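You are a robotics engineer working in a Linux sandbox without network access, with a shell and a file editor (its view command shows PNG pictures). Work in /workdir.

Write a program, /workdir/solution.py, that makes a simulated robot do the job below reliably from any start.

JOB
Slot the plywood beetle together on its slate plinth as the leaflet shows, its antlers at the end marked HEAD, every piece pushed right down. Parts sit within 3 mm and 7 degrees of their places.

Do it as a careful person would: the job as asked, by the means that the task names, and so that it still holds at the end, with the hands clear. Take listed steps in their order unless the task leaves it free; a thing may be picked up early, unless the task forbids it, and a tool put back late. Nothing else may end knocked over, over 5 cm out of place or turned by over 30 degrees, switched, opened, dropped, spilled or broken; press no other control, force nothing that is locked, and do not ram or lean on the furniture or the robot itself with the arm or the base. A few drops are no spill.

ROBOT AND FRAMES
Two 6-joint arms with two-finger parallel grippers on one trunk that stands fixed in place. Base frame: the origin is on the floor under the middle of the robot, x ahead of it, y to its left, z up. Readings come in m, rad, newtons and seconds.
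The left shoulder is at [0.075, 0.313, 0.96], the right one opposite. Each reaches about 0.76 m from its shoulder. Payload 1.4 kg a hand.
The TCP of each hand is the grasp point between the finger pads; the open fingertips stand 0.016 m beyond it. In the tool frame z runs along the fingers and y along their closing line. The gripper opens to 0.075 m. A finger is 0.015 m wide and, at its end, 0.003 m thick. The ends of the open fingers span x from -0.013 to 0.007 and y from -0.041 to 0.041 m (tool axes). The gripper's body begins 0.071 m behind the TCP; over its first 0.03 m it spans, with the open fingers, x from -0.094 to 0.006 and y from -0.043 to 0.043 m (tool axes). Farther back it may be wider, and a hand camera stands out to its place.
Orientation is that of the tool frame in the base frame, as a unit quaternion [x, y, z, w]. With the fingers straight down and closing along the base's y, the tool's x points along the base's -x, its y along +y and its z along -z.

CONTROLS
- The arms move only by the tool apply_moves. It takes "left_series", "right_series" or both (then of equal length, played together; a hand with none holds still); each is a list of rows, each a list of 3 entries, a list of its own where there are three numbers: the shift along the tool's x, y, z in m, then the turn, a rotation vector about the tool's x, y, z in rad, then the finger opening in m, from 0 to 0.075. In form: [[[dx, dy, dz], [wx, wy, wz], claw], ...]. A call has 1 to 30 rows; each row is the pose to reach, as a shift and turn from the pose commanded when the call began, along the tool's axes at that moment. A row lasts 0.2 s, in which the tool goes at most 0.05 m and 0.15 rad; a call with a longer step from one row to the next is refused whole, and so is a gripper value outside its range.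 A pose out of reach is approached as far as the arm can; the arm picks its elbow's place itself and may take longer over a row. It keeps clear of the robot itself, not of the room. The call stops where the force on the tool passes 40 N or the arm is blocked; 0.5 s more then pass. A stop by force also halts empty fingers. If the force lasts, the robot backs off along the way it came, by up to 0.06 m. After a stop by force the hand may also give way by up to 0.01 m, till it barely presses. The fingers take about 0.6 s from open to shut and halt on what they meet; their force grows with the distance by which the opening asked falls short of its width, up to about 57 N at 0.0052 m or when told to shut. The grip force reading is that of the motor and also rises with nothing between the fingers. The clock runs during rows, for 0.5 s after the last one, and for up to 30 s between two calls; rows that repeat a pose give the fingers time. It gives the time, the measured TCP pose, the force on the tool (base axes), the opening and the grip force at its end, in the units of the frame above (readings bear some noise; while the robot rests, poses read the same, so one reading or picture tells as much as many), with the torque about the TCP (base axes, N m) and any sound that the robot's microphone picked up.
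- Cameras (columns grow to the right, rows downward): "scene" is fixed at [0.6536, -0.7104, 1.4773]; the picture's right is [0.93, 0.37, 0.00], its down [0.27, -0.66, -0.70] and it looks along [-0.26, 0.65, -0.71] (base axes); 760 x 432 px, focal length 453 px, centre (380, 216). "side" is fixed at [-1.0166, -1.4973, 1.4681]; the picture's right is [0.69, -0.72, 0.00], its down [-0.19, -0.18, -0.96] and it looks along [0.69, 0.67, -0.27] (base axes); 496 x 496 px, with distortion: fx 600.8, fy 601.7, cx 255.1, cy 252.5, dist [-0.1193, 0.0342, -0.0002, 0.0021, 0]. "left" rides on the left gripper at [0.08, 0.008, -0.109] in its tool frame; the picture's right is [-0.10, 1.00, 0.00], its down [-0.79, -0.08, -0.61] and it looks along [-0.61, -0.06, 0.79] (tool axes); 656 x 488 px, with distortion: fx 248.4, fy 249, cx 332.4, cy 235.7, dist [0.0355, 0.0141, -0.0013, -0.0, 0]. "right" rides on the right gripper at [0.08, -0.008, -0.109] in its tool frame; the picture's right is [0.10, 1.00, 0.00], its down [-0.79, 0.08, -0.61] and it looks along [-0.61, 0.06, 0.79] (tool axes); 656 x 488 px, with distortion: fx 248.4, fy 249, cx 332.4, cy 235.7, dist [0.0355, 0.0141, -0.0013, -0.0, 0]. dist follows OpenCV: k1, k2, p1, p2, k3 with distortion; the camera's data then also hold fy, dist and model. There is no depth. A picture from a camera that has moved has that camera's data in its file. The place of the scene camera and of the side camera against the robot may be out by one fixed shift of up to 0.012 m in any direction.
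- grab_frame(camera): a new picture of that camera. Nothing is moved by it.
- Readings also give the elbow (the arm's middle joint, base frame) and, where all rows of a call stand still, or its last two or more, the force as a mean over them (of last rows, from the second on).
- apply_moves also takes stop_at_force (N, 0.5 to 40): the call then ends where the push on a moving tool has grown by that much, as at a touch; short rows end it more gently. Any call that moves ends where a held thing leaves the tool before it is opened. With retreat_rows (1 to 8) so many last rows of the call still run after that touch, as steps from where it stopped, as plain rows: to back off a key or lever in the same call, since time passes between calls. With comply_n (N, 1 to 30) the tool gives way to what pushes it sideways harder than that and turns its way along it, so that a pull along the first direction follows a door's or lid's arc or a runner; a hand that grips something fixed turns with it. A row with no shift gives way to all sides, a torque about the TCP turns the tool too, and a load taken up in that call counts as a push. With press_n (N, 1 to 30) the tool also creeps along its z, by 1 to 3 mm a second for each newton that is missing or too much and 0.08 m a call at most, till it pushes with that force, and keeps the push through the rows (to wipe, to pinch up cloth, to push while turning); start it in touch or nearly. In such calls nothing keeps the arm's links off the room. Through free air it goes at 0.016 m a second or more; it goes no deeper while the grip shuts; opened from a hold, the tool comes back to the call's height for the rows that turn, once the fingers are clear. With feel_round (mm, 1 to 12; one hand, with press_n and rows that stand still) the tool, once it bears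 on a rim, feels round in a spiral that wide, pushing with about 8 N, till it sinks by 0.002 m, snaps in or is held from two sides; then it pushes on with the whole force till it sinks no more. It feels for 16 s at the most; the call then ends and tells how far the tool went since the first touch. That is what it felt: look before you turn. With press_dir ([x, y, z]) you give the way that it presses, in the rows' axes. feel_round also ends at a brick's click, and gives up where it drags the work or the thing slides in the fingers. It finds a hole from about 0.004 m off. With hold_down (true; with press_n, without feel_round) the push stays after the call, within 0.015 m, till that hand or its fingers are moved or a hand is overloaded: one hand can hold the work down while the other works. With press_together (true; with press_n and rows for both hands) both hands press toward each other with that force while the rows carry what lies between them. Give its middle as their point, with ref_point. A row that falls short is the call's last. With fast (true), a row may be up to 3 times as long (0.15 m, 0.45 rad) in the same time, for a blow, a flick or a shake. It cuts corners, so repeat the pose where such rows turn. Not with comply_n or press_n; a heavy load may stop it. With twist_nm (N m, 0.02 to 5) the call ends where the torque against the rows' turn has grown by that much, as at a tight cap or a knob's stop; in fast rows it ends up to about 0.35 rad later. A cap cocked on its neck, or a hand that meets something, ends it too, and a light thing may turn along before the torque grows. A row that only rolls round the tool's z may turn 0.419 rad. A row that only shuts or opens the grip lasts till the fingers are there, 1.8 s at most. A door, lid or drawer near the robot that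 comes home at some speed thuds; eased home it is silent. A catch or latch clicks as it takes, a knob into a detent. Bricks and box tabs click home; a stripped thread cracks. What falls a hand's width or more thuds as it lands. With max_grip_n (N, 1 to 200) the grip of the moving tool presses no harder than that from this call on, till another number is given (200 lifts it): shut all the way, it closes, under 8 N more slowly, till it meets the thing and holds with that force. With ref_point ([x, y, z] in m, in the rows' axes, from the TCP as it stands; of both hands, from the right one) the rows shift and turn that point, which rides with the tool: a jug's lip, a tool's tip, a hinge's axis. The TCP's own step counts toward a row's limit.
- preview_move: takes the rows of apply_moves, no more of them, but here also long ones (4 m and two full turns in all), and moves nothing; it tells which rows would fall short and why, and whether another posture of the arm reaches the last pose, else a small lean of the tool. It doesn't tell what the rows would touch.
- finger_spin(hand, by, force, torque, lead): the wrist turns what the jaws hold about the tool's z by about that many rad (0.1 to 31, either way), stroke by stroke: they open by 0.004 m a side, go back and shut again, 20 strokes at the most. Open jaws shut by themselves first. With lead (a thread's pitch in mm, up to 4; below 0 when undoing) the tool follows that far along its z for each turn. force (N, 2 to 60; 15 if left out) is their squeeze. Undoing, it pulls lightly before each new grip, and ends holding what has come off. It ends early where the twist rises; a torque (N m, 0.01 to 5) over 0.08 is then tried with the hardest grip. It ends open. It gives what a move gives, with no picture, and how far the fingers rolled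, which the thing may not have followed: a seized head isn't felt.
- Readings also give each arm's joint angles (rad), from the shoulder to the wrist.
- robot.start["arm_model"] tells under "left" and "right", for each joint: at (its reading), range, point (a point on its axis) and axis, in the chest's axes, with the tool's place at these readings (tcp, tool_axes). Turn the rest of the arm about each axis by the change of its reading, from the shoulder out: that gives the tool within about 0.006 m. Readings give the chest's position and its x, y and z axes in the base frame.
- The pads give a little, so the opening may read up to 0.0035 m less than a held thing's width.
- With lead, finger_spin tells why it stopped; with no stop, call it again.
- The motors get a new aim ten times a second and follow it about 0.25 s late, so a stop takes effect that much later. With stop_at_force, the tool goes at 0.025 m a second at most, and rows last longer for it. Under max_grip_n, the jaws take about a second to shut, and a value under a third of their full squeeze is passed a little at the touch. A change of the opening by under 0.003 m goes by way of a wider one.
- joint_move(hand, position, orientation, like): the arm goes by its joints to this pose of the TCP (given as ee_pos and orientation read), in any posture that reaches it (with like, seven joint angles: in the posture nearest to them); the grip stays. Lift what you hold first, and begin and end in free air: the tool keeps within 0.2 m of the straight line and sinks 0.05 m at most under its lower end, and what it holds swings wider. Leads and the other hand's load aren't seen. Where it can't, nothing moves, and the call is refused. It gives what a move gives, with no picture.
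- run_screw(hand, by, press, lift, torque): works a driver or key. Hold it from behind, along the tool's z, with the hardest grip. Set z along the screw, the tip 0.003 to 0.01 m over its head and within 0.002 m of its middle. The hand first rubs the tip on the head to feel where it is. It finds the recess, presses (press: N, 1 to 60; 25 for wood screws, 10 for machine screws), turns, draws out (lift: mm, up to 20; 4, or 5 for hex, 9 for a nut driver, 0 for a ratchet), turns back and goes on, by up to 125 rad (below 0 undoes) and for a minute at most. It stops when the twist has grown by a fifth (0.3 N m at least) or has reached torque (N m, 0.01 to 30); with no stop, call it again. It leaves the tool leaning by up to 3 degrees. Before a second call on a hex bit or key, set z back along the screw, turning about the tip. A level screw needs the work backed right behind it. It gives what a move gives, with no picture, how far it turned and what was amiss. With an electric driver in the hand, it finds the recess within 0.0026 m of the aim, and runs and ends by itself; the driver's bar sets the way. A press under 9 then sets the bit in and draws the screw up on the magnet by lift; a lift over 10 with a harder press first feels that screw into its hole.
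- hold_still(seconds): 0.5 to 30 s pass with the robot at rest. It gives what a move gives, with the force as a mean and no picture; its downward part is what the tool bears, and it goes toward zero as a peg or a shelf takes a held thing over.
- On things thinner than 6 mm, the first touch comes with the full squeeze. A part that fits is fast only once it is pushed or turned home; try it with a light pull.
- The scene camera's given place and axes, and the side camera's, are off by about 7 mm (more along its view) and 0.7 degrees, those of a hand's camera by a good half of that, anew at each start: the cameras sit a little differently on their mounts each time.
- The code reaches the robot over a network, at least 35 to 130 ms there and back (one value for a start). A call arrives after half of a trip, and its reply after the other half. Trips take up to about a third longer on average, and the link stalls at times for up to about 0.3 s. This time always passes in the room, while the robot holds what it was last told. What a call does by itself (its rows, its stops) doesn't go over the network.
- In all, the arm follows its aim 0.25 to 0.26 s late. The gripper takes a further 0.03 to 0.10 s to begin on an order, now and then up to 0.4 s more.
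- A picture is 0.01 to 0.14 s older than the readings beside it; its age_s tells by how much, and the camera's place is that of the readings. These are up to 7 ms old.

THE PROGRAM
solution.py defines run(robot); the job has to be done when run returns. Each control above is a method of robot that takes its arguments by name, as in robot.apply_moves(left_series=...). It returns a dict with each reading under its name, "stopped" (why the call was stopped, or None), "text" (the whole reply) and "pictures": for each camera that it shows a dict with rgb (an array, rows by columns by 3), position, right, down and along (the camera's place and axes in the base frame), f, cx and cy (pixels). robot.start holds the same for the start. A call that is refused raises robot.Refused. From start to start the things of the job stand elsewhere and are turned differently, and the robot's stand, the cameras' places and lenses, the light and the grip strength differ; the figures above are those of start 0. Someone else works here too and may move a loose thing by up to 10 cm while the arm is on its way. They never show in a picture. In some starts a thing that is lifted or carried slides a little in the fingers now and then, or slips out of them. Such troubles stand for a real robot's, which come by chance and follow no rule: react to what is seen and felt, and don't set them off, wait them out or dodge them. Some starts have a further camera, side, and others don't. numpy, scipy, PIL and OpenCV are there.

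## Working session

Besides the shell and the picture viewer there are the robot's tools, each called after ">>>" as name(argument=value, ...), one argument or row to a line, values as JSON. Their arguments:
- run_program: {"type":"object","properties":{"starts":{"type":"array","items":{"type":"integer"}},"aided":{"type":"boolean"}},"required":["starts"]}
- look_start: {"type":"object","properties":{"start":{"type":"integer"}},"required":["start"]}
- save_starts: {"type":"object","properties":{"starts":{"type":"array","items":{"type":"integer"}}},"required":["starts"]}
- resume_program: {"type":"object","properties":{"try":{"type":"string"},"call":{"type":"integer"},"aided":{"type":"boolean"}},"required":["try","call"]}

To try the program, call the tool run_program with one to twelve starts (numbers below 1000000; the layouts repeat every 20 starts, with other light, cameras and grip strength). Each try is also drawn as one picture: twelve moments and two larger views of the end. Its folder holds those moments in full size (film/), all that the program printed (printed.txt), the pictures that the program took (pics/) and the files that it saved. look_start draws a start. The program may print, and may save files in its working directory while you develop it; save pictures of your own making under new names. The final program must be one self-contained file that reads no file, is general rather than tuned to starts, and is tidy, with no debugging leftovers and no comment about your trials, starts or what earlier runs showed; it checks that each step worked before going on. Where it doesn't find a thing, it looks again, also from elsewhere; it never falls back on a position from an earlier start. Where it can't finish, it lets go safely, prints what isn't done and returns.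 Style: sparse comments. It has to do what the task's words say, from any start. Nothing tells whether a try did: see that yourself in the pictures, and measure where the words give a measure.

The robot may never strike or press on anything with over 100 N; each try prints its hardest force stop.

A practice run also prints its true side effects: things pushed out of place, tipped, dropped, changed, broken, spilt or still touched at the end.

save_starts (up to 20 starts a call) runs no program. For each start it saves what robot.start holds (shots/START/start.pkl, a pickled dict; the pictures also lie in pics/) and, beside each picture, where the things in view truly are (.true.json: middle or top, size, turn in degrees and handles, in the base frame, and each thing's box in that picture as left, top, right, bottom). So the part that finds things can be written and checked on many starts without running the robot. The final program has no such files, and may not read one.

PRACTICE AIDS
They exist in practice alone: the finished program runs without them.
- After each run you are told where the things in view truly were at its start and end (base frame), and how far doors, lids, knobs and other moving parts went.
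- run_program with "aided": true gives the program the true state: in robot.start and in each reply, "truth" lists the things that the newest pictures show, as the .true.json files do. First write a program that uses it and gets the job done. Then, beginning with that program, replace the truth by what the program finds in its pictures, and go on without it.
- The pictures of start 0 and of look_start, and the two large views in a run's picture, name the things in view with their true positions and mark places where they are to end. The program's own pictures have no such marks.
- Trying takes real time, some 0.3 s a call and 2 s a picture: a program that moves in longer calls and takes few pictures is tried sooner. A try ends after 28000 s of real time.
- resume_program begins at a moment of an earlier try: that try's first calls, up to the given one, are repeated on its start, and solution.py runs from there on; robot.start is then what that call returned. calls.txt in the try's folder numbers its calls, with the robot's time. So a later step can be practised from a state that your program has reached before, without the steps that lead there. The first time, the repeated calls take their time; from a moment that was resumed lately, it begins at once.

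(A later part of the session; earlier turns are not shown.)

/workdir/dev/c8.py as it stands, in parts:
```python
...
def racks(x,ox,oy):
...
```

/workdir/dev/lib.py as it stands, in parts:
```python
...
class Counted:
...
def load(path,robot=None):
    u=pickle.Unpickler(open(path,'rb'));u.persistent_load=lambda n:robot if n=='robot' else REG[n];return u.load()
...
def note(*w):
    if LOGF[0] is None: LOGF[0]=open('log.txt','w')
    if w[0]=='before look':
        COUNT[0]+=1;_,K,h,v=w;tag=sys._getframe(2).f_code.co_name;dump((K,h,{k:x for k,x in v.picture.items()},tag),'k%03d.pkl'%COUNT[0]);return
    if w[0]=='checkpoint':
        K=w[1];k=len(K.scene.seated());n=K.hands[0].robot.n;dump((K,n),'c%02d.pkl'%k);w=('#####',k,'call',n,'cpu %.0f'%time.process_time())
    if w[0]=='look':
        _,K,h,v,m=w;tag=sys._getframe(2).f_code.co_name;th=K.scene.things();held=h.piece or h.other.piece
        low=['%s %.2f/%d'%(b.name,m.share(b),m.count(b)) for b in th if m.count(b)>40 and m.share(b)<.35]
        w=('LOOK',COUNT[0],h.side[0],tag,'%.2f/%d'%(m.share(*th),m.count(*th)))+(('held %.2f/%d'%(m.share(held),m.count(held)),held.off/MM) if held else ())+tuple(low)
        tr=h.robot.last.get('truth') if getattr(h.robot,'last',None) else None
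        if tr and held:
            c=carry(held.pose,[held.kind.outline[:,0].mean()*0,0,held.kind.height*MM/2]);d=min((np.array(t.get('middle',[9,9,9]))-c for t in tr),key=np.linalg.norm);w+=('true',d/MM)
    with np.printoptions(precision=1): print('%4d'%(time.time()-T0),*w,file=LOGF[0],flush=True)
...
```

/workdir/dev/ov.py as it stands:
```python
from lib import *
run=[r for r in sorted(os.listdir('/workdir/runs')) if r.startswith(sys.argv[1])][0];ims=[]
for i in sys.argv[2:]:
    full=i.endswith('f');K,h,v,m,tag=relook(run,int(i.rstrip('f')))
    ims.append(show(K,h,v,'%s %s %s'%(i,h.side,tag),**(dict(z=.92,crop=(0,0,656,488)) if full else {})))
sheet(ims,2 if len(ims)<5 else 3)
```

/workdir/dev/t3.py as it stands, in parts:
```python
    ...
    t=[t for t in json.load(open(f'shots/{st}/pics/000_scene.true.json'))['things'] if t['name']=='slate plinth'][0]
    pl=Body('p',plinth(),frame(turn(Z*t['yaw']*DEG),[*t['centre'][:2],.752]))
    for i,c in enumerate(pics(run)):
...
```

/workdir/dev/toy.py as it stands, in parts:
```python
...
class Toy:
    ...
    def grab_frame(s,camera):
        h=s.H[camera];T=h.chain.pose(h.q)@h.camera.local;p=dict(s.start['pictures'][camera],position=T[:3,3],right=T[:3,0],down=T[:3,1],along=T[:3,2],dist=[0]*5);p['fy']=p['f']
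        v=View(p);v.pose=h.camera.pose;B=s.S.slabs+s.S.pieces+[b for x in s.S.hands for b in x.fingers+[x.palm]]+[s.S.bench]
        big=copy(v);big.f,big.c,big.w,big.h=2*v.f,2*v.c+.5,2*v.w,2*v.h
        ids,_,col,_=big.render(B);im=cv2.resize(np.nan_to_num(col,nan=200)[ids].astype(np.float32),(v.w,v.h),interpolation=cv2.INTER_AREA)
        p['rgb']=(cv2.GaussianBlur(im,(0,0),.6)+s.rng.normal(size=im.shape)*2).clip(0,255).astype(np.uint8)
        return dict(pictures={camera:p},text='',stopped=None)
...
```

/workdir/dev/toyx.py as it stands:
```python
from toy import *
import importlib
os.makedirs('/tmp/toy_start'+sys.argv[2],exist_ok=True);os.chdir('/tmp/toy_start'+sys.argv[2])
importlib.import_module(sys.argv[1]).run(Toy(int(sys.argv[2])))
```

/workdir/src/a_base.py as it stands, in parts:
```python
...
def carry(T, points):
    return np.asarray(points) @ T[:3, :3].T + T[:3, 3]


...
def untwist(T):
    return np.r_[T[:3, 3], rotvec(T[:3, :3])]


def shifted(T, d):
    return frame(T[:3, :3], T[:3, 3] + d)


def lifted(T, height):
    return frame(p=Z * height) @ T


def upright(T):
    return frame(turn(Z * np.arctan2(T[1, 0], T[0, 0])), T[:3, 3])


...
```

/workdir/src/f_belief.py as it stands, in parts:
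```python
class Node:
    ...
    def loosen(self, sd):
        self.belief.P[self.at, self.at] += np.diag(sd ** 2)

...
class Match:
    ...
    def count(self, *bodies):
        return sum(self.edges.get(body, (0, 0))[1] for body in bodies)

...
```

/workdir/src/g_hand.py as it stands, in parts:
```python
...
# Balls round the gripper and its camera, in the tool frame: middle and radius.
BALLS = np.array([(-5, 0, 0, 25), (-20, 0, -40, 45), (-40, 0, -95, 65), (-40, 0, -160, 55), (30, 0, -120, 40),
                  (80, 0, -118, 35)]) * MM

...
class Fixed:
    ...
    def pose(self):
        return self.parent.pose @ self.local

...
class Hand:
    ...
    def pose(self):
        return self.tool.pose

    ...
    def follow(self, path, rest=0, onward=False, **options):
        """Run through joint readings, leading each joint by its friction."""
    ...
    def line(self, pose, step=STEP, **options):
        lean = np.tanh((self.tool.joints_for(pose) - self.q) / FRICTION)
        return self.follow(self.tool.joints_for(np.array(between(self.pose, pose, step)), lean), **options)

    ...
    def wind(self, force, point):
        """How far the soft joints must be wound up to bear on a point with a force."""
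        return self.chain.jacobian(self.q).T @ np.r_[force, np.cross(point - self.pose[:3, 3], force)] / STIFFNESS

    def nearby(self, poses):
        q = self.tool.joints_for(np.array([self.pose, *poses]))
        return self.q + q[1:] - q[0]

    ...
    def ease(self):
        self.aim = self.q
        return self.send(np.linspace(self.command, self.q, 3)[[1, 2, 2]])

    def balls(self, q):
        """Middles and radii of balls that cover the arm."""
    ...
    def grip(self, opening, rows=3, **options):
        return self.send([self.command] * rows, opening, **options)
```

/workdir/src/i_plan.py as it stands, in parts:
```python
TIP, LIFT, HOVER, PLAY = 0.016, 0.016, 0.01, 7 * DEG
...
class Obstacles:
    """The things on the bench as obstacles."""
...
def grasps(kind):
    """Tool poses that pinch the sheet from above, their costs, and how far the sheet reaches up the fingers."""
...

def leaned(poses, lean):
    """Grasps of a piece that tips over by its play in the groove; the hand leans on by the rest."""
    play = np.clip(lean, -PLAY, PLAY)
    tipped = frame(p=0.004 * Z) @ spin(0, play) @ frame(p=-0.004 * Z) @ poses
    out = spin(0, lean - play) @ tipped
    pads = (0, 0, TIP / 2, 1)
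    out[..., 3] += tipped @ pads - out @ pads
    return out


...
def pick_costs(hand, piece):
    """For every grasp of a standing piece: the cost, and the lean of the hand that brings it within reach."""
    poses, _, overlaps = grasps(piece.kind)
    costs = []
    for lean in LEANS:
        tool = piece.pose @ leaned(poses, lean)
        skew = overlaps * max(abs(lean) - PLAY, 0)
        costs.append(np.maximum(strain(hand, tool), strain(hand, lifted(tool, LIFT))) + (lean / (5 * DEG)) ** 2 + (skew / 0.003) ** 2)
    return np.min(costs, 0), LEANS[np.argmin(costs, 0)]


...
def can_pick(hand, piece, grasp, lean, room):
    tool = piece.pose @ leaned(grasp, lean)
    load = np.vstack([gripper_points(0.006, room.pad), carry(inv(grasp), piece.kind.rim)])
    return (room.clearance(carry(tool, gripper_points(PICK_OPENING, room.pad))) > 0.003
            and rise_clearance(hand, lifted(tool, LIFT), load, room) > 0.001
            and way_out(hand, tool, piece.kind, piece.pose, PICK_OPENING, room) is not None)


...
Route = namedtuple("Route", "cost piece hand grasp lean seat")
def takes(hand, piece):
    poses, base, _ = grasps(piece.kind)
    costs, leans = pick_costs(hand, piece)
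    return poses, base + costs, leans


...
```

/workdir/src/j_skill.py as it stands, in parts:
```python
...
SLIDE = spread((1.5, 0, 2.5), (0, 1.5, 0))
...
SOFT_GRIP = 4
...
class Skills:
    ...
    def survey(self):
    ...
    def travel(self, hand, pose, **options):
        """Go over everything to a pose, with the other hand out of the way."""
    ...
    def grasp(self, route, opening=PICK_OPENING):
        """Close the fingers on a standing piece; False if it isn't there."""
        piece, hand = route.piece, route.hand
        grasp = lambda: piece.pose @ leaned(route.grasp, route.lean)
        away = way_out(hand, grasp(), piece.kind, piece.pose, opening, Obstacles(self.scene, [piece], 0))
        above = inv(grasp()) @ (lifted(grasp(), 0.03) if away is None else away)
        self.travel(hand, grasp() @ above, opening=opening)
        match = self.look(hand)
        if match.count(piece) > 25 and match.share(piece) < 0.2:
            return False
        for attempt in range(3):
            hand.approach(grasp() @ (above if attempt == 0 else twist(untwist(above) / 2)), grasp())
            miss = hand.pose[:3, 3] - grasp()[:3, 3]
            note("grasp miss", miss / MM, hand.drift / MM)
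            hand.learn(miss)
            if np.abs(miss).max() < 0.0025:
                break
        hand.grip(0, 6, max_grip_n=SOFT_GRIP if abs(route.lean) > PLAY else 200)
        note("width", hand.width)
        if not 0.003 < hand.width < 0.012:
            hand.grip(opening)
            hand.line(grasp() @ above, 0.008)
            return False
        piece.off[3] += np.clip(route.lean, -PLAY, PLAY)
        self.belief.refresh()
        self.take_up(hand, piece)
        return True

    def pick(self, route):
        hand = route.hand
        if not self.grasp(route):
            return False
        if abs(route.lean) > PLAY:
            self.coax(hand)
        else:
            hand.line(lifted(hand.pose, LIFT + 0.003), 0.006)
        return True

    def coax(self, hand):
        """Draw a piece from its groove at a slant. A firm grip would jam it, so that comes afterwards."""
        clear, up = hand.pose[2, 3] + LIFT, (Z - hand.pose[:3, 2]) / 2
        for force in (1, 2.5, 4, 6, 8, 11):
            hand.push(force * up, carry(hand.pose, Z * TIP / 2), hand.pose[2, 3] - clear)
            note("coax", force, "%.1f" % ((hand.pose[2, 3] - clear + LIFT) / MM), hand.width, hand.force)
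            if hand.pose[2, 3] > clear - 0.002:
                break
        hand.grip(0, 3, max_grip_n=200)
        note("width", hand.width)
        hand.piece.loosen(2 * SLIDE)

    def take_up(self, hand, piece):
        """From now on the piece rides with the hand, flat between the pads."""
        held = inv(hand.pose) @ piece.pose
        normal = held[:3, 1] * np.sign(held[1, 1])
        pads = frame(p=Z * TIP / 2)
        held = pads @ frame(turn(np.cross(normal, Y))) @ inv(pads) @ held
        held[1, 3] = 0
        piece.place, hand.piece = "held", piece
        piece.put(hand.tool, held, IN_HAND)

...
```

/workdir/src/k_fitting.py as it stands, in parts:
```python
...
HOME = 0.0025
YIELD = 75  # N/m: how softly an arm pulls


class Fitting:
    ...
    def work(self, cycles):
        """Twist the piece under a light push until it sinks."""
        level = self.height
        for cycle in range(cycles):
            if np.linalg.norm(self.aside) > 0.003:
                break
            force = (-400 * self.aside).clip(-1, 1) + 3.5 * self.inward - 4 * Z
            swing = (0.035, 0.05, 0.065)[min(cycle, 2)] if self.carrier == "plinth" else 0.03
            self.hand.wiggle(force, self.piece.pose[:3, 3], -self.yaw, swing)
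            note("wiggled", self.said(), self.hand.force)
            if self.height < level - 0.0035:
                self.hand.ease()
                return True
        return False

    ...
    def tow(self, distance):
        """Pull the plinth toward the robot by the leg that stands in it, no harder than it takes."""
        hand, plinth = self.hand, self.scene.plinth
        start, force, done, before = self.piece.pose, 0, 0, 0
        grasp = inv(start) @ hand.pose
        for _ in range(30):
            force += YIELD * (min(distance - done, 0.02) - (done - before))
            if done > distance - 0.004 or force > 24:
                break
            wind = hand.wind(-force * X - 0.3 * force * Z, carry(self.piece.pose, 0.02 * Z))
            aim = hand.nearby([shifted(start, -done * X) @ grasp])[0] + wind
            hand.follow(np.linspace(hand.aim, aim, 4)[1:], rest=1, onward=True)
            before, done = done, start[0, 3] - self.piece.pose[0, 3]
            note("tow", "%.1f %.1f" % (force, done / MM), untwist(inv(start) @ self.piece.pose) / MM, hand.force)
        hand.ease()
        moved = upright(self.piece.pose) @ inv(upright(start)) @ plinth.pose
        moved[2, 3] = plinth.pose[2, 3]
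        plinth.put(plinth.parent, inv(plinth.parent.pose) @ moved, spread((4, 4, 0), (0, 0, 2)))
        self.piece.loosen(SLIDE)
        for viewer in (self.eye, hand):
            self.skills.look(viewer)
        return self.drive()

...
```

```bash
cd /workdir/dev; python - <<'E'
import json
t=json.load(open('/workdir/shots/0/pics/000_scene.true.json'));print({k:(v if k!='things' else v[:3]) for k,v in t.items()})
E
dev=/workdir/dev; $dev/lg 021_start121 200 | sed -n '/===== antlers/,+22p';  $dev/lg 021_start116 200 | sed -n '/===== tail/,+14p'; $dev/lg 021_start107 200 | grep -B6 -A3 'would meet' | cut -c1-190; python ov.py 021_start121 $($dev/lg 021_start121 | sed -n '/===== antlers/,+22p' | grep LOOK | awk '{print $3"f"}' | sed -n '2,5p')
```

```text
{'time_s': 0.0, 'things': [{'name': 'slate plinth', 'centre': [0.522, 0.025, 0.746], 'size': [0.26, 0.17, 0.012], 'yaw': -163.0, 'tilt': 0, 'foot_top_z': [0.74, 0.752], 'box': [390, 185, 512, 247]}, {'name': 'leg arch', 'centre': [0.435, -0.225, 0.774], 'size': [0.134, 0.006, 0.057], 'yaw': -90.0, 'tilt': 0, 'foot_top_z': [0.746, 0.803], 'box': [356, 248, 386, 313]}, {'name': 'leg arch', 'centre': [0.505, -0.225, 0.774], 'size': [0.134, 0.006, 0.057], 'yaw': -90.0, 'tilt': 0, 'foot_top_z': [0.746, 0.803], 'box': [391, 258, 418, 325]}]}
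 953 ===== antlers left False cost 22.6 lean 15 tilt -18 [-25.1   0.   58.6]
 961 LOOK 73 l grasp 0.52/662
 963 grasp miss [1.8 0.5 1.8] [-3.6  4.2 -3.6  0.   0.   6.3]
 966 width 0.007
 969 coax 1 10.2 0.0066 [-5.   0.2 -3.3]
 970 coax 2.5 24.0 0.0066 [17.   1.2 -0.8]
 972 width 0.0051
 985 watch 7.6 [-0.1 -0.6  0.6  1.6  0.7  1.8]
 994 LOOK 74 r observe 0.52/977 held 0.22/24 [ 8.1 -0.  -6.7  0.5 69.2  0.4] true [8637.9 9081.2 8208.7]
 998 refit antlers 35.7 [-17.1  -0.  -10.   -4.5 163.5  -0.1]
 998 LOOK 75 l observe 0.57/1503 held 0.48/169 [ -7.5   0.1 -17.7   1.8 182.6   0.3] true [8637.6 9092.5 8219.9]
1004 set down [ 12.8  12.1 -16.8  43.4 -35.7   8.7] [-2.3  3.3  2.1]
1006 !! apply_moves 362 None heard: thud
1010 LOOK 76 r set_down 0.52/990 antlers 0.08/69
1010 ===== antlers right True cost 1.2 lean 0 tilt 18 [22.1  0.  41.9]
1021 LOOK 77 r grasp 0.55/1085 antlers 0.35/162
1023 grasp miss [-0.8 -1.  -0.1] [-0.8  0.6 -1.1  0.   0.   1.5]
1024 width 0.0
1027 END Stuck('the antlers is not where it was')
1029 LOOK 78 l run 0.58/669
1031 LOOK 79 r run 0.51/1121 antlers 0.15/209
1067 ===== tail rib left True cost 1.4 lean 0 tilt -18 [-12.9   0.   31.5]
1075 LOOK 80 l grasp 0.55/927 tail rib 0.31/53
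1076 grasp miss [-3.5  2.7 -1.1] [ 1.8  0.4  0.3  0.   0.  -9.7]
1077 grasp miss [-0.9 -0.3 -1.4] [-0.8  2.8 -0.6  0.   0.  -9.7]
1080 width 0.0053
1095 watch 8.0 [ 0.1 -1.3  1.5  0.9  0.7 -1.6]
1104 LOOK 81 r observe 0.54/1345 held 0.64/25 [ 0.2 -0.   1.   0.1  9.3 -0.4] true [8679.3 9088.  8156.3]
1107 LOOK 82 l observe 0.56/1762 held 0.55/78 [ 0.7 -0.   1.  -2.7 15.6 -0. ] true [8679.1 9087.9 8156.1]
1109 !! apply_moves 401 None left hand out of reach, approached as far as the arm can: row 5 (row 5: the arm would meet the other arm; short by 0.007 m and 0.0 rad)
1109 peck [-1.4  5.2 32.9 17.4 -7.5  3. ] [-0.8  2.   1.8] [-1.6  2.6 -1.7  0.   0.  -9.7]
1112 LOOK 83 r enter 0.55/1334 held 0.67/27 [-0.5 -0.   1.4 -2.8 11.4 -0.3] true [8680.8 9094.6 8152.7]
1115 LOOK 84 l enter 0.58/1743 held 0.59/81 [ 0.5 -0.   1.  -3.2 20.6  0.4] true [8681.1 9093.7 8153.3]
1115 seen [-1.2  4.8 31.6 13.2 -4.   4.8]
1117 !! apply_moves 406 None left hand out of reach, approached as far as the arm can: row 3 (row 3: the arm would meet the other arm; short by 0.005 m and 0.017 rad)
1117 peck [-2.1  3.7 36.6  8.3 -5.   6.1] [-1.   0.3  2.4] [-2.5 -1.2 -1.7  0.   0.  -7.2]
 390 LOOK 24 l settled 0.58/928 held 0.58/157 [  1.8  -0.1  -2.    1.5 -42.4   8. ] true [8573.2 8872.6 8192.5]
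 390 seen [-0.4  0.5 -0.5  6.7 -3.5 -3.6]
 396 LOOK 25 l release 0.60/997
 396 seated spine [ 0.   0.1 -0.   5.4 -0.8  0.7] [0.2 0.3 0.3 5.5 3.1 3.1]
 396 ##### 4 call 137 cpu 40
 397 ===== large rib left True cost 0.2 lean 0 tilt 0 [14.  0. 46.]
 399 !! apply_moves 138 None right hand out of reach, approached as far as the arm can: row 2 (row 2: the arm would meet the other arm; short by 0.034 m and 0.105 rad)
 401 !! apply_moves 140 None right hand out of reach, approached as far as the arm can: row 2 (row 2: the arm would meet the other arm; short by 0.038 m and 0.122 rad)
 402 !! apply_moves 141 None left hand out of reach, approached as far as the arm can: row 1 (row 1: the arm would meet the other arm; short by 0.016 m and 0.052 rad)
 412 LOOK 26 l grasp 0.51/1295
 413 grasp miss [ 0.2  0.9 -0.5] [-0.2 -0.2  0.3  0.   0.   0. ]
 416 width 0.0053
--
1186 grasp miss [-0.2  1.   1.7] [-0.3 -0.4 -2.4  0.   0.   0.3]
1189 width 0.005
1198 watch 15.1 [-0.6 -0.5  0.4  1.4 -0.6  0.9]
1206 LOOK 89 l observe 0.56/1354 held 0.68/41 [-0.   0.  -0.2  0.  -2.2  0.9] true [8682.  9170.1 8210.2]
1209 LOOK 90 r observe 0.63/1081 held 0.68/84 [-0.8  0.1  0.2  0.1 -0.8  2.6] true [8682.  9169.9 8209.9]
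1215 set down [ 0.1 -2.1 -0.  -1.9 -2.9  0.8] [ 0.6 -0.8  0.2]
1217 !! apply_moves 453 None right hand out of reach, approached as far as the arm can: row 4 (row 4: the arm would meet the other arm; short by 0.007 m and 0.0 rad)
1220 LOOK 91 l set_down 0.55/1384
1221 ===== name plate left True cost 5.6 lean 0 tilt 18 [-24.3   0.   42.6]
1223 !! apply_moves 457 None right hand out of reach, approached as far as the arm can: row 1 (row 1: the arm would meet the other arm; short by 0.037 m and 0.017 rad)
1225 !! apply_moves 459 None right hand out of reach, approached as far as the arm can: row 1 (row 1: the arm would meet the other arm; short by 0.036 m and 0.017 rad)
1226 !! apply_moves 460 None left hand out of reach, approached as far as the arm can: row 2 (row 2: the arm would meet the other arm; short by 0.037 m and 0.105 rad)
1236 LOOK 92 l grasp 0.58/1290
1238 grasp miss [-0.2  0.3 -0.7] [-1.  -0.5  0.7  0.   0.   0. ]
1240 width 0.0048
```

View /workdir/pics/a.png

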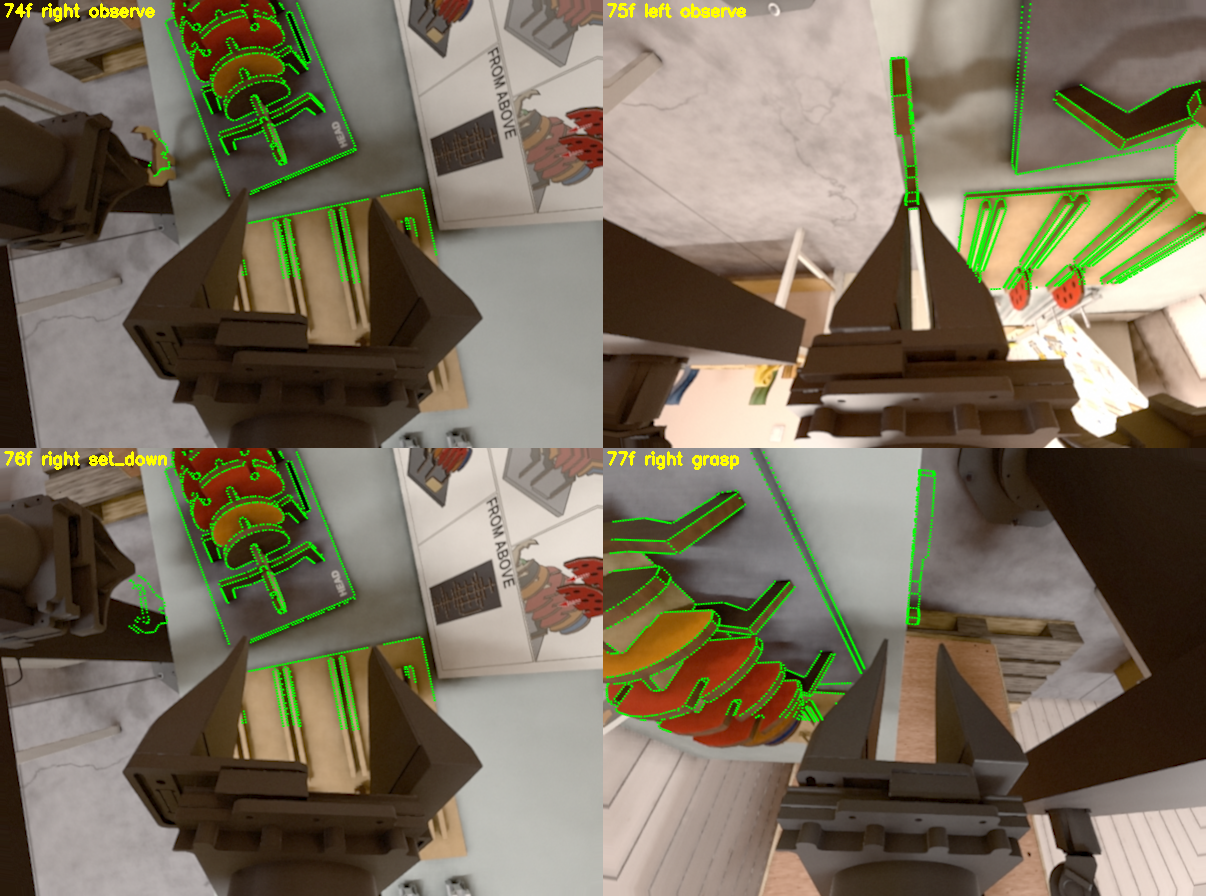

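```bash
cd /workdir/dev; cat > e5.py <<'E'
from lib import *
import glob
def parts(K):
    a,b=K.hands;(A,ra),(B,rb)=a.balls(a.q),b.balls(b.q);D=np.linalg.norm(A[:,None]-B,axis=-1)-ra[:,None]-rb
    return '%.0f'%(D.min()/MM),tuple(int(i) for i in np.unravel_index(D.argmin(),D.shape))
for run,ks in (('021_start116',(81,83,85,87)),('021_start107',(25,89,91)),('020_start88',(61,62,63)),('020_start80',(21,22,23,24))):
  for k in ks:
    K,h,pic,tag=load(f'/workdir/runs/{run}/k{k:03d}.pkl');print(run,k,tag,parts(K),[x.pose[:3,3] for x in K.hands],[x.q for x in K.hands])
g=[]
for f in sorted(glob.glob('/workdir/runs/02[01]*/k*.pkl')):
    K,h,pic,tag=load(f);g.append((float(parts(K)[0]),parts(K)[1],f[14:],tag))
print(*sorted(g)[::4][:40],sep='\n')
for run,k,Fs in (('021_start100',5,(7.2,8.6)),('021_start107',4,(11.5,12.6)),('021_start116',4,(10.1,11.5)),('021_start121',10,(7.1,8.6)),('021_start132',7,(7.2,8.7))):
    K,h,pic,tag=load(f'/workdir/runs/{run}/k{k:03d}.pkl');h=[x for x in K.hands if x.piece][0]
    for F in Fs:
        w=h.wind(-F*X-.3*F*Z,carry(h.piece.pose,.02*Z));d=untwist(inv(h.chain.pose(h.q))@h.chain.pose(h.q+w));print(run,tag,F,w,'%.3f %.3f'%(np.linalg.norm(d[:3]),np.linalg.norm(d[3:])),h.q[2])
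E
python e5.py
```

```text
021_start116 81 observe ('59', (11, 11)) [array([ 0.32, -0.1 ,  0.85]), array([ 0.5 , -0.18,  0.97])] [array([-0.99, -0.8 ,  1.  ,  1.04, -0.22,  0.49]), array([ 0.1 , -1.29,  1.5 ,  0.85,  0.68, -1.62])]
021_start116 83 enter ('53', (11, 11)) [array([ 0.32, -0.11,  0.86]), array([ 0.5 , -0.17,  0.97])] [array([-1.  , -0.78,  0.96,  1.07, -0.21,  0.48]), array([ 0.11, -1.29,  1.5 ,  0.85,  0.69, -1.63])]
021_start116 85 enter ('49', (11, 11)) [array([ 0.32, -0.11,  0.86]), array([ 0.5 , -0.17,  0.97])] [array([-0.99, -0.78,  0.94,  1.09, -0.2 ,  0.48]), array([ 0.11, -1.29,  1.5 ,  0.85,  0.69, -1.63])]
021_start116 87 enter ('45', (11, 11)) [array([ 0.33, -0.11,  0.86]), array([ 0.5 , -0.17,  0.97])] [array([-0.98, -0.78,  0.92,  1.09, -0.21,  0.48]), array([ 0.11, -1.29,  1.5 ,  0.85,  0.69, -1.63])]
021_start107 25 release ('57', (11, 13)) [array([0.47, 0.26, 0.97]), array([0.4 , 0.13, 0.87])] [array([ 0.06, -1.49,  1.73,  0.66, -0.64,  1.31]), array([ 1.07, -0.5 ,  0.52,  1.38, -0.33, -1.93])]
021_start107 89 observe ('62', (11, 7)) [array([ 0.45, -0.06,  0.92]), array([ 0.32, -0.17,  0.8 ])] [array([-0.61, -0.54,  0.36,  1.42, -0.64,  0.89]), array([ 0.61, -1.18,  1.88,  0.82,  0.  , -0.98])]
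021_start107 91 set_down ('61', (11, 7)) [array([ 0.45, -0.06,  0.92]), array([ 0.32, -0.17,  0.8 ])] [array([-0.61, -0.54,  0.37,  1.41, -0.64,  0.89]), array([ 0.61, -1.17,  1.89,  0.81,  0.01, -0.98])]
020_start88 61 set_down ('60', (7, 11)) [array([ 0.33, -0.06,  0.8 ]), array([ 0.53, -0.17,  0.94])] [array([-0.97, -0.54,  0.76,  1.42, -0.  ,  0.64]), array([ 0.21, -0.97,  1.  ,  1.24,  0.48, -1.38])]
020_start88 62 grasp ('8', (11, 11)) [array([ 0.36, -0.03,  0.89]), array([ 0.49, -0.14,  0.92])] [array([-0.86, -0.63,  0.58,  1.67,  0.01,  0.65]), array([ 0.32, -0.98,  1.07,  1.23,  0.4 , -1.27])]
020_start88 63 run ('8', (11, 11)) [array([ 0.36, -0.03,  0.89]), array([ 0.49, -0.14,  0.92])] [array([-0.86, -0.64,  0.58,  1.67,  0.01,  0.65]), array([ 0.32, -0.99,  1.08,  1.23,  0.4 , -1.27])]
020_start80 21 observe ('60', (11, 5)) [array([ 0.5 , -0.12,  0.92]), array([ 0.65, -0.27,  0.81])] [array([-0.93, -0.69,  0.83,  0.56,  0.64, -0.48]), array([-0.02, -0.37,  0.41,  1.3 ,  0.36, -1.64])]
020_start80 22 settled ('-5', (11, 6)) [array([ 0.5 , -0.12,  0.92]), array([ 0.61, -0.16,  0.84])] [array([-0.93, -0.69,  0.83,  0.56,  0.64, -0.48]), array([ 0.22, -0.63,  0.81,  0.98,  0.21, -0.98])]
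020_start80 23 settled ('-4', (11, 6)) [array([ 0.5 , -0.12,  0.92]), array([ 0.61, -0.16,  0.84])] [array([-0.93, -0.69,  0.83,  0.56,  0.64, -0.48]), array([ 0.22, -0.63,  0.81,  0.98,  0.21, -0.97])]
020_start80 24 enter ('-4', (11, 6)) [array([ 0.5 , -0.12,  0.92]), array([ 0.61, -0.16,  0.84])] [array([-0.93, -0.69,  0.83,  0.56,  0.64, -0.48]), array([ 0.22, -0.63,  0.81,  0.98,  0.21, -0.97])]
(-5.0, (11, 6), '020_start80/k022.pkl', 'settled')
(-4.0, (11, 6), '020_start80/k026.pkl', 'enter')
(-3.0, (11, 6), '020_start80/k030.pkl', 'enter')
(-2.0, (11, 6), '020_start80/k031.pkl', 'enter')
(-2.0, (11, 6), '020_start80/k038.pkl', 'enter')
(-2.0, (11, 6), '020_start80/k042.pkl', 'enter')
(-2.0, (11, 6), '020_start80/k046.pkl', 'run')
(33.0, (9, 11), '021_start116/k008.pkl', 'release')
(42.0, (5, 11), '021_start107/k054.pkl', 'settled')
(45.0, (11, 10), '021_start132/k017.pkl', 'release')
(46.0, (6, 11), '021_start139/k046.pkl', 'settled')
(48.0, (11, 10), '021_start132/k013.pkl', 'observe')
(49.0, (11, 9), '020_start103/k079.pkl', 'settled')
(49.0, (11, 11), '021_start116/k086.pkl', 'enter')
(50.0, (14, 10), '020_start103/k048.pkl', 'observe')
(51.0, (11, 9), '020_start103/k078.pkl', 'observe')
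(51.0, (11, 10), '021_start132/k016.pkl', 'settled')
(51.0, (11, 11), '021_start116/k107.pkl', 'enter')
(51.0, (14, 9), '020_start103/k050.pkl', 'release')
(51.0, (14, 11), '020_start104/k046.pkl', 'observe')
(52.0, (10, 11), '020_start104/k006.pkl', 'release')
(52.0, (11, 11), '021_start116/k092.pkl', 'enter')
(52.0, (11, 11), '021_start116/k096.pkl', 'enter')
(52.0, (11, 11), '021_start116/k100.pkl', 'enter')
(52.0, (11, 11), '021_start116/k106.pkl', 'enter')
(52.0, (13, 9), '021_start121/k039.pkl', 'observe')
(52.0, (14, 11), '020_start88/k055.pkl', 'observe')
(53.0, (10, 11), '020_start103/k017.pkl', 'observe')
(53.0, (10, 11), '021_start139/k036.pkl', 'enter')
(53.0, (10, 14), '020_start80/k018.pkl', 'release')
(53.0, (11, 11), '020_start87/k020.pkl', 'observe')
(53.0, (11, 11), '021_start116/k084.pkl', 'enter')
(54.0, (6, 11), '021_start139/k045.pkl', 'drive')
(54.0, (11, 11), '021_start116/k079.pkl', 'release')
(54.0, (11, 14), '020_start88/k021.pkl', 'observe')
(54.0, (14, 10), '020_start87/k035.pkl', 'observe')
(55.0, (9, 11), '020_start103/k018.pkl', 'settled')
(55.0, (10, 11), '020_start104/k003.pkl', 'observe')
(55.0, (10, 11), '021_start139/k031.pkl', 'enter')
(55.0, (11, 9), '021_start107/k043.pkl', 'observe')
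021_start100 settled 7.2 [-0.02  0.03  0.04  0.19 -0.06 -0.03] 0.077 0.279 1.239899715498574
021_start100 settled 8.6 [-0.03  0.04  0.05  0.22 -0.07 -0.03] 0.091 0.333 1.239899715498574
021_start107 settled 11.5 [-0.03  0.05  0.06  0.3  -0.06 -0.04] 0.109 0.433 1.2091030351096967
021_start107 settled 12.6 [-0.03  0.05  0.07  0.33 -0.06 -0.05] 0.118 0.475 1.2091030351096967
021_start116 settled 10.1 [0.03 0.04 0.04 0.22 0.11 0.04] 0.079 0.322 0.6434737555757271
021_start116 settled 11.5 [0.03 0.04 0.05 0.25 0.12 0.04] 0.089 0.366 0.6434737555757271
021_start121 settled 7.1 [0.02 0.03 0.03 0.17 0.07 0.  ] 0.060 0.239 0.2998733141973996
021_start121 settled 8.6 [0.03 0.04 0.03 0.21 0.08 0.01] 0.073 0.289 0.2998733141973996
021_start132 settled 7.2 [-0.02  0.03  0.04  0.19 -0.06 -0.01] 0.078 0.267 1.4273280867690452
021_start132 settled 8.7 [-0.02  0.04  0.05  0.23 -0.07 -0.01] 0.094 0.322 1.4273280867690452
```

```bash
cd /workdir; cat > dev/ed.py <<'E'
def sub(f,a,b,n=1):
    f='/workdir/'+f;s=open(f).read();assert s.count(a)>=1,(f,a);open(f,'w').write(s.replace(a,b) if n==0 else s.replace(a,b,n))
def span(f,a,b,new):
    f='/workdir/'+f;s=open(f).read();i=s.index(a);j=s.index(b,i+1) if b else len(s);open(f,'w').write(s[:i]+new+s[j:])
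E
cd dev; python - <<'E'
from ed import *
sub('dev/lib.py',"t.get('middle',[9,9,9])","t['centre']")
sub('src/g_hand.py','''BALLS = np.array([(-5, 0, 0, 25), (-20, 0, -40, 45), (-40, 0, -95, 65), (-40, 0, -160, 55), (30, 0, -120, 40),
                  (80, 0, -118, 35)]) * MM''','''BALLS = np.array([(-5, 0, 0, 25), (-20, 0, -40, 45), (-40, -25, -95, 62), (-40, 25, -95, 62), (-40, 0, -160, 55),
                  (30, 0, -120, 40), (80, 0, -118, 35)]) * MM''')
sub('src/i_plan.py','''def leaned(poses, lean):
    """Grasps of a piece that tips over by its play in the groove; the hand leans on by the rest."""
    play = np.clip(lean, -PLAY, PLAY)
''','''def tipping(lean):
    return lean if abs(lean) < PLAY else 2 * DEG * np.sign(lean)


def leaned(poses, lean):
    """Grasps of a piece that tips over within its play in the groove; the hand leans on by the rest."""
    play = tipping(lean)
''')
sub('src/i_plan.py','skew = overlaps * max(abs(lean) - PLAY, 0)','skew = overlaps * abs(lean - tipping(lean))')
sub('src/i_plan.py','(skew / 0.003) ** 2','(skew / 0.006) ** 2')
sub('src/j_skill.py','piece.off[3] += np.clip(route.lean, -PLAY, PLAY)','piece.off[3] += tipping(route.lean)')
span('src/j_skill.py','    def pick(','    def take_up(','''    def pick(self, route):
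        hand, piece = route.hand, route.piece
        home = piece.parent, piece.local
        if not self.grasp(route):
            return False
        if abs(route.lean) > PLAY:
            return self.coax(hand, home[0].pose @ home[1], route)
        hand.line(lifted(hand.pose, LIFT + 0.003), 0.006)
        return True

    def coax(self, hand, home, route):
        """Draw a piece from its groove with slanting fingers. Their squeeze would cock it against the rails,
        so it stays soft, and the hand bears outward as much as keeps the piece upright."""
        grasp, pads = home @ leaned(route.grasp, route.lean), Z * TIP / 2
        out, outward, upward = np.sign(route.lean) * home[:3, 1], 0.3 * SOFT_GRIP, 0
        for _ in range(14):
            gone = carry(hand.pose, pads) - carry(grasp, pads)
            note("coax", "%.1f %.1f behind %.1f up %.1f" % (outward, upward, -gone @ out / MM, gone[2] / MM), hand.width, hand.force)
            if gone[2] > LIFT + 0.003 and hand.width < 0.0064:
                break
            if gone[2] < 0.008:
                outward -= 120 * gone @ out
            upward += 0.8 * (abs(gone @ out) < 0.003 or gone[2] > 0.008)
            aim = hand.nearby([lifted(grasp, gone[2] + 0.005 * (upward > 0))])[0]
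            hand.follow(np.linspace(hand.aim, aim + hand.wind(outward * out + upward * Z, carry(hand.pose, pads)), 4)[1:], onward=True)
        hand.grip(0, 3, max_grip_n=200)
        note("width", hand.width)
        hand.piece.loosen(2 * SLIDE)
        return True

''')
span('src/k_fitting.py','        start, force, done, before =','        hand.ease()\n        moved','''        start, force, done = self.piece.pose, 4, 0
        grasp = inv(start) @ hand.pose
        while done < distance - 0.003 and force < 22:
            wind = hand.wind(-force * X - (1 + 0.1 * force) * Z, carry(self.piece.pose, 0.01 * Z))
            aim = hand.nearby([shifted(start, -min(done + 0.008, distance) * X) @ grasp])[0] + wind
            hand.follow(np.linspace(hand.aim, aim, 4)[1:], onward=True)
            before, done = done, start[0, 3] - self.piece.pose[0, 3]
            note("tow", "%.1f %.1f" % (force, done / MM), untwist(inv(start) @ self.piece.pose) / MM, hand.force)
            force += 0.7 * (done - before < 0.003)
''')
sub('src/k_fitting.py','YIELD = 75  # N/m: how softly an arm pulls\n','')
E
cat > x1.py <<'E'
import sys; sys.path.insert(0,'/workdir/dev')
import lib
from lib import *
def run(robot):
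    robot=Counted(robot);st=int(os.getcwd().split('start')[1].split('_')[0])
    lib.SOFT_GRIP=(3,7)[st//20%2]
    K=Job(robot);K.survey();S=K.scene
    def err(h,p):
        r=robot.grab_frame(camera=h.side);c=carry(p.pose,[0,0,p.kind.height*MM/2])
        if 'truth' not in r: return np.zeros(3),0
        t=min(r['truth'],key=lambda t:np.linalg.norm(t['centre']-c));return t['centre']-c,t['tilt']
    for k,p in enumerate(sorted([p for p in S.pieces if p.pose[0,3]>.64],key=lambda p:p.name!='spine')):
      try:
        h=K.hands[int(p.pose[1,3]<0)];poses,costs,leans=takes(h,p);room=Obstacles(S,[p],0)
        i=next(i for i in np.argsort(costs) if can_pick(h,p,poses[i],leans[i],room))
        r=Route(costs[i],p,h,poses[i],leans[i],None)
        note('=====',p.name,lib.SOFT_GRIP,'cost %.1f lean %.0f tilt %.0f overlap %.0f'%(r.cost,r.lean/DEG,np.arcsin(r.grasp[0,2])/DEG,grasps(p.kind)[2][i]/MM),r.grasp[:3,3]/MM)
        home=p.pose.copy();loc=p.local
        if not K.grasp(r): note('no pick');continue
        e0,t0=err(h,p);note('gripped',e0/MM,t0)
        K.coax(h,p.rack.pose@loc if 0 else (S.racks[0] if p.name=='spine' else S.racks[1]).pose@loc,r)
        e1,t1=err(h,p);note('RESULT slip',(e1-e0)/MM,t1,'risen %.1f'%((p.pose[2,3]-home[2,3])/MM))
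        K.travel(h,shifted(h.pose,[-.12,.2*h.outward,.06]));e1,t1=err(h,p);note('RESULT carried',(e1-e0)/MM,t1,h.width)
      except (Stuck,Slipped) as e: note('END',repr(e))
      h.piece=None;p.place='lost';h.grip(.03,4,max_grip_n=200)
E
python toyx.py x1 0; cut -c1-150 /tmp/toy_start0/log.txt | tail -n 22; cp x1.py ../solution.py
```

```text
  25 ===== large rib 3 cost 14.7 lean 18 tilt 0 overlap 24 [-2.  0. 48.]
  26 LOOK 2 l grasp 0.67/1044
  26 grasp miss [-0.1  0.  -0.1] [0. 0. 0. 0. 0. 0.]
  26 width 0.0055
  26 gripped [0. 0. 0.] 0
  26 coax 0.9 0.0 behind 0.3 up -0.1 0.0055 [0 0 0]
  26 coax 0.9 0.8 behind -8.9 up 12.2 0.0055 [0 0 0]
  26 coax 0.9 1.6 behind -13.5 up 31.8 0.0055 [0 0 0]
  26 width 0.0055
  26 RESULT slip [0. 0. 0.] 0 risen 34.0
  26 RESULT carried [0. 0. 0.] 0 0.0055
  26 ===== antlers 3 cost 15.9 lean 18 tilt 6 overlap 24 [28.4  0.  55.3]
  27 LOOK 3 l grasp 0.66/1104
  27 grasp miss [-0.1  0.1 -0. ] [-0.  0. -0.  0.  0.  0.]
  27 width 0.0055
  27 gripped [0. 0. 0.] 0
  27 coax 0.9 0.0 behind 0.2 up -0.1 0.0055 [0 0 0]
  27 coax 0.9 0.8 behind -8.9 up 12.1 0.0055 [0 0 0]
  27 coax 0.9 1.6 behind -13.6 up 31.6 0.0055 [0 0 0]
  27 width 0.0055
  27 RESULT slip [0. 0. 0.] 0 risen 34.9
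  27 RESULT carried [0. 0. 0.] 0 0.0055
```

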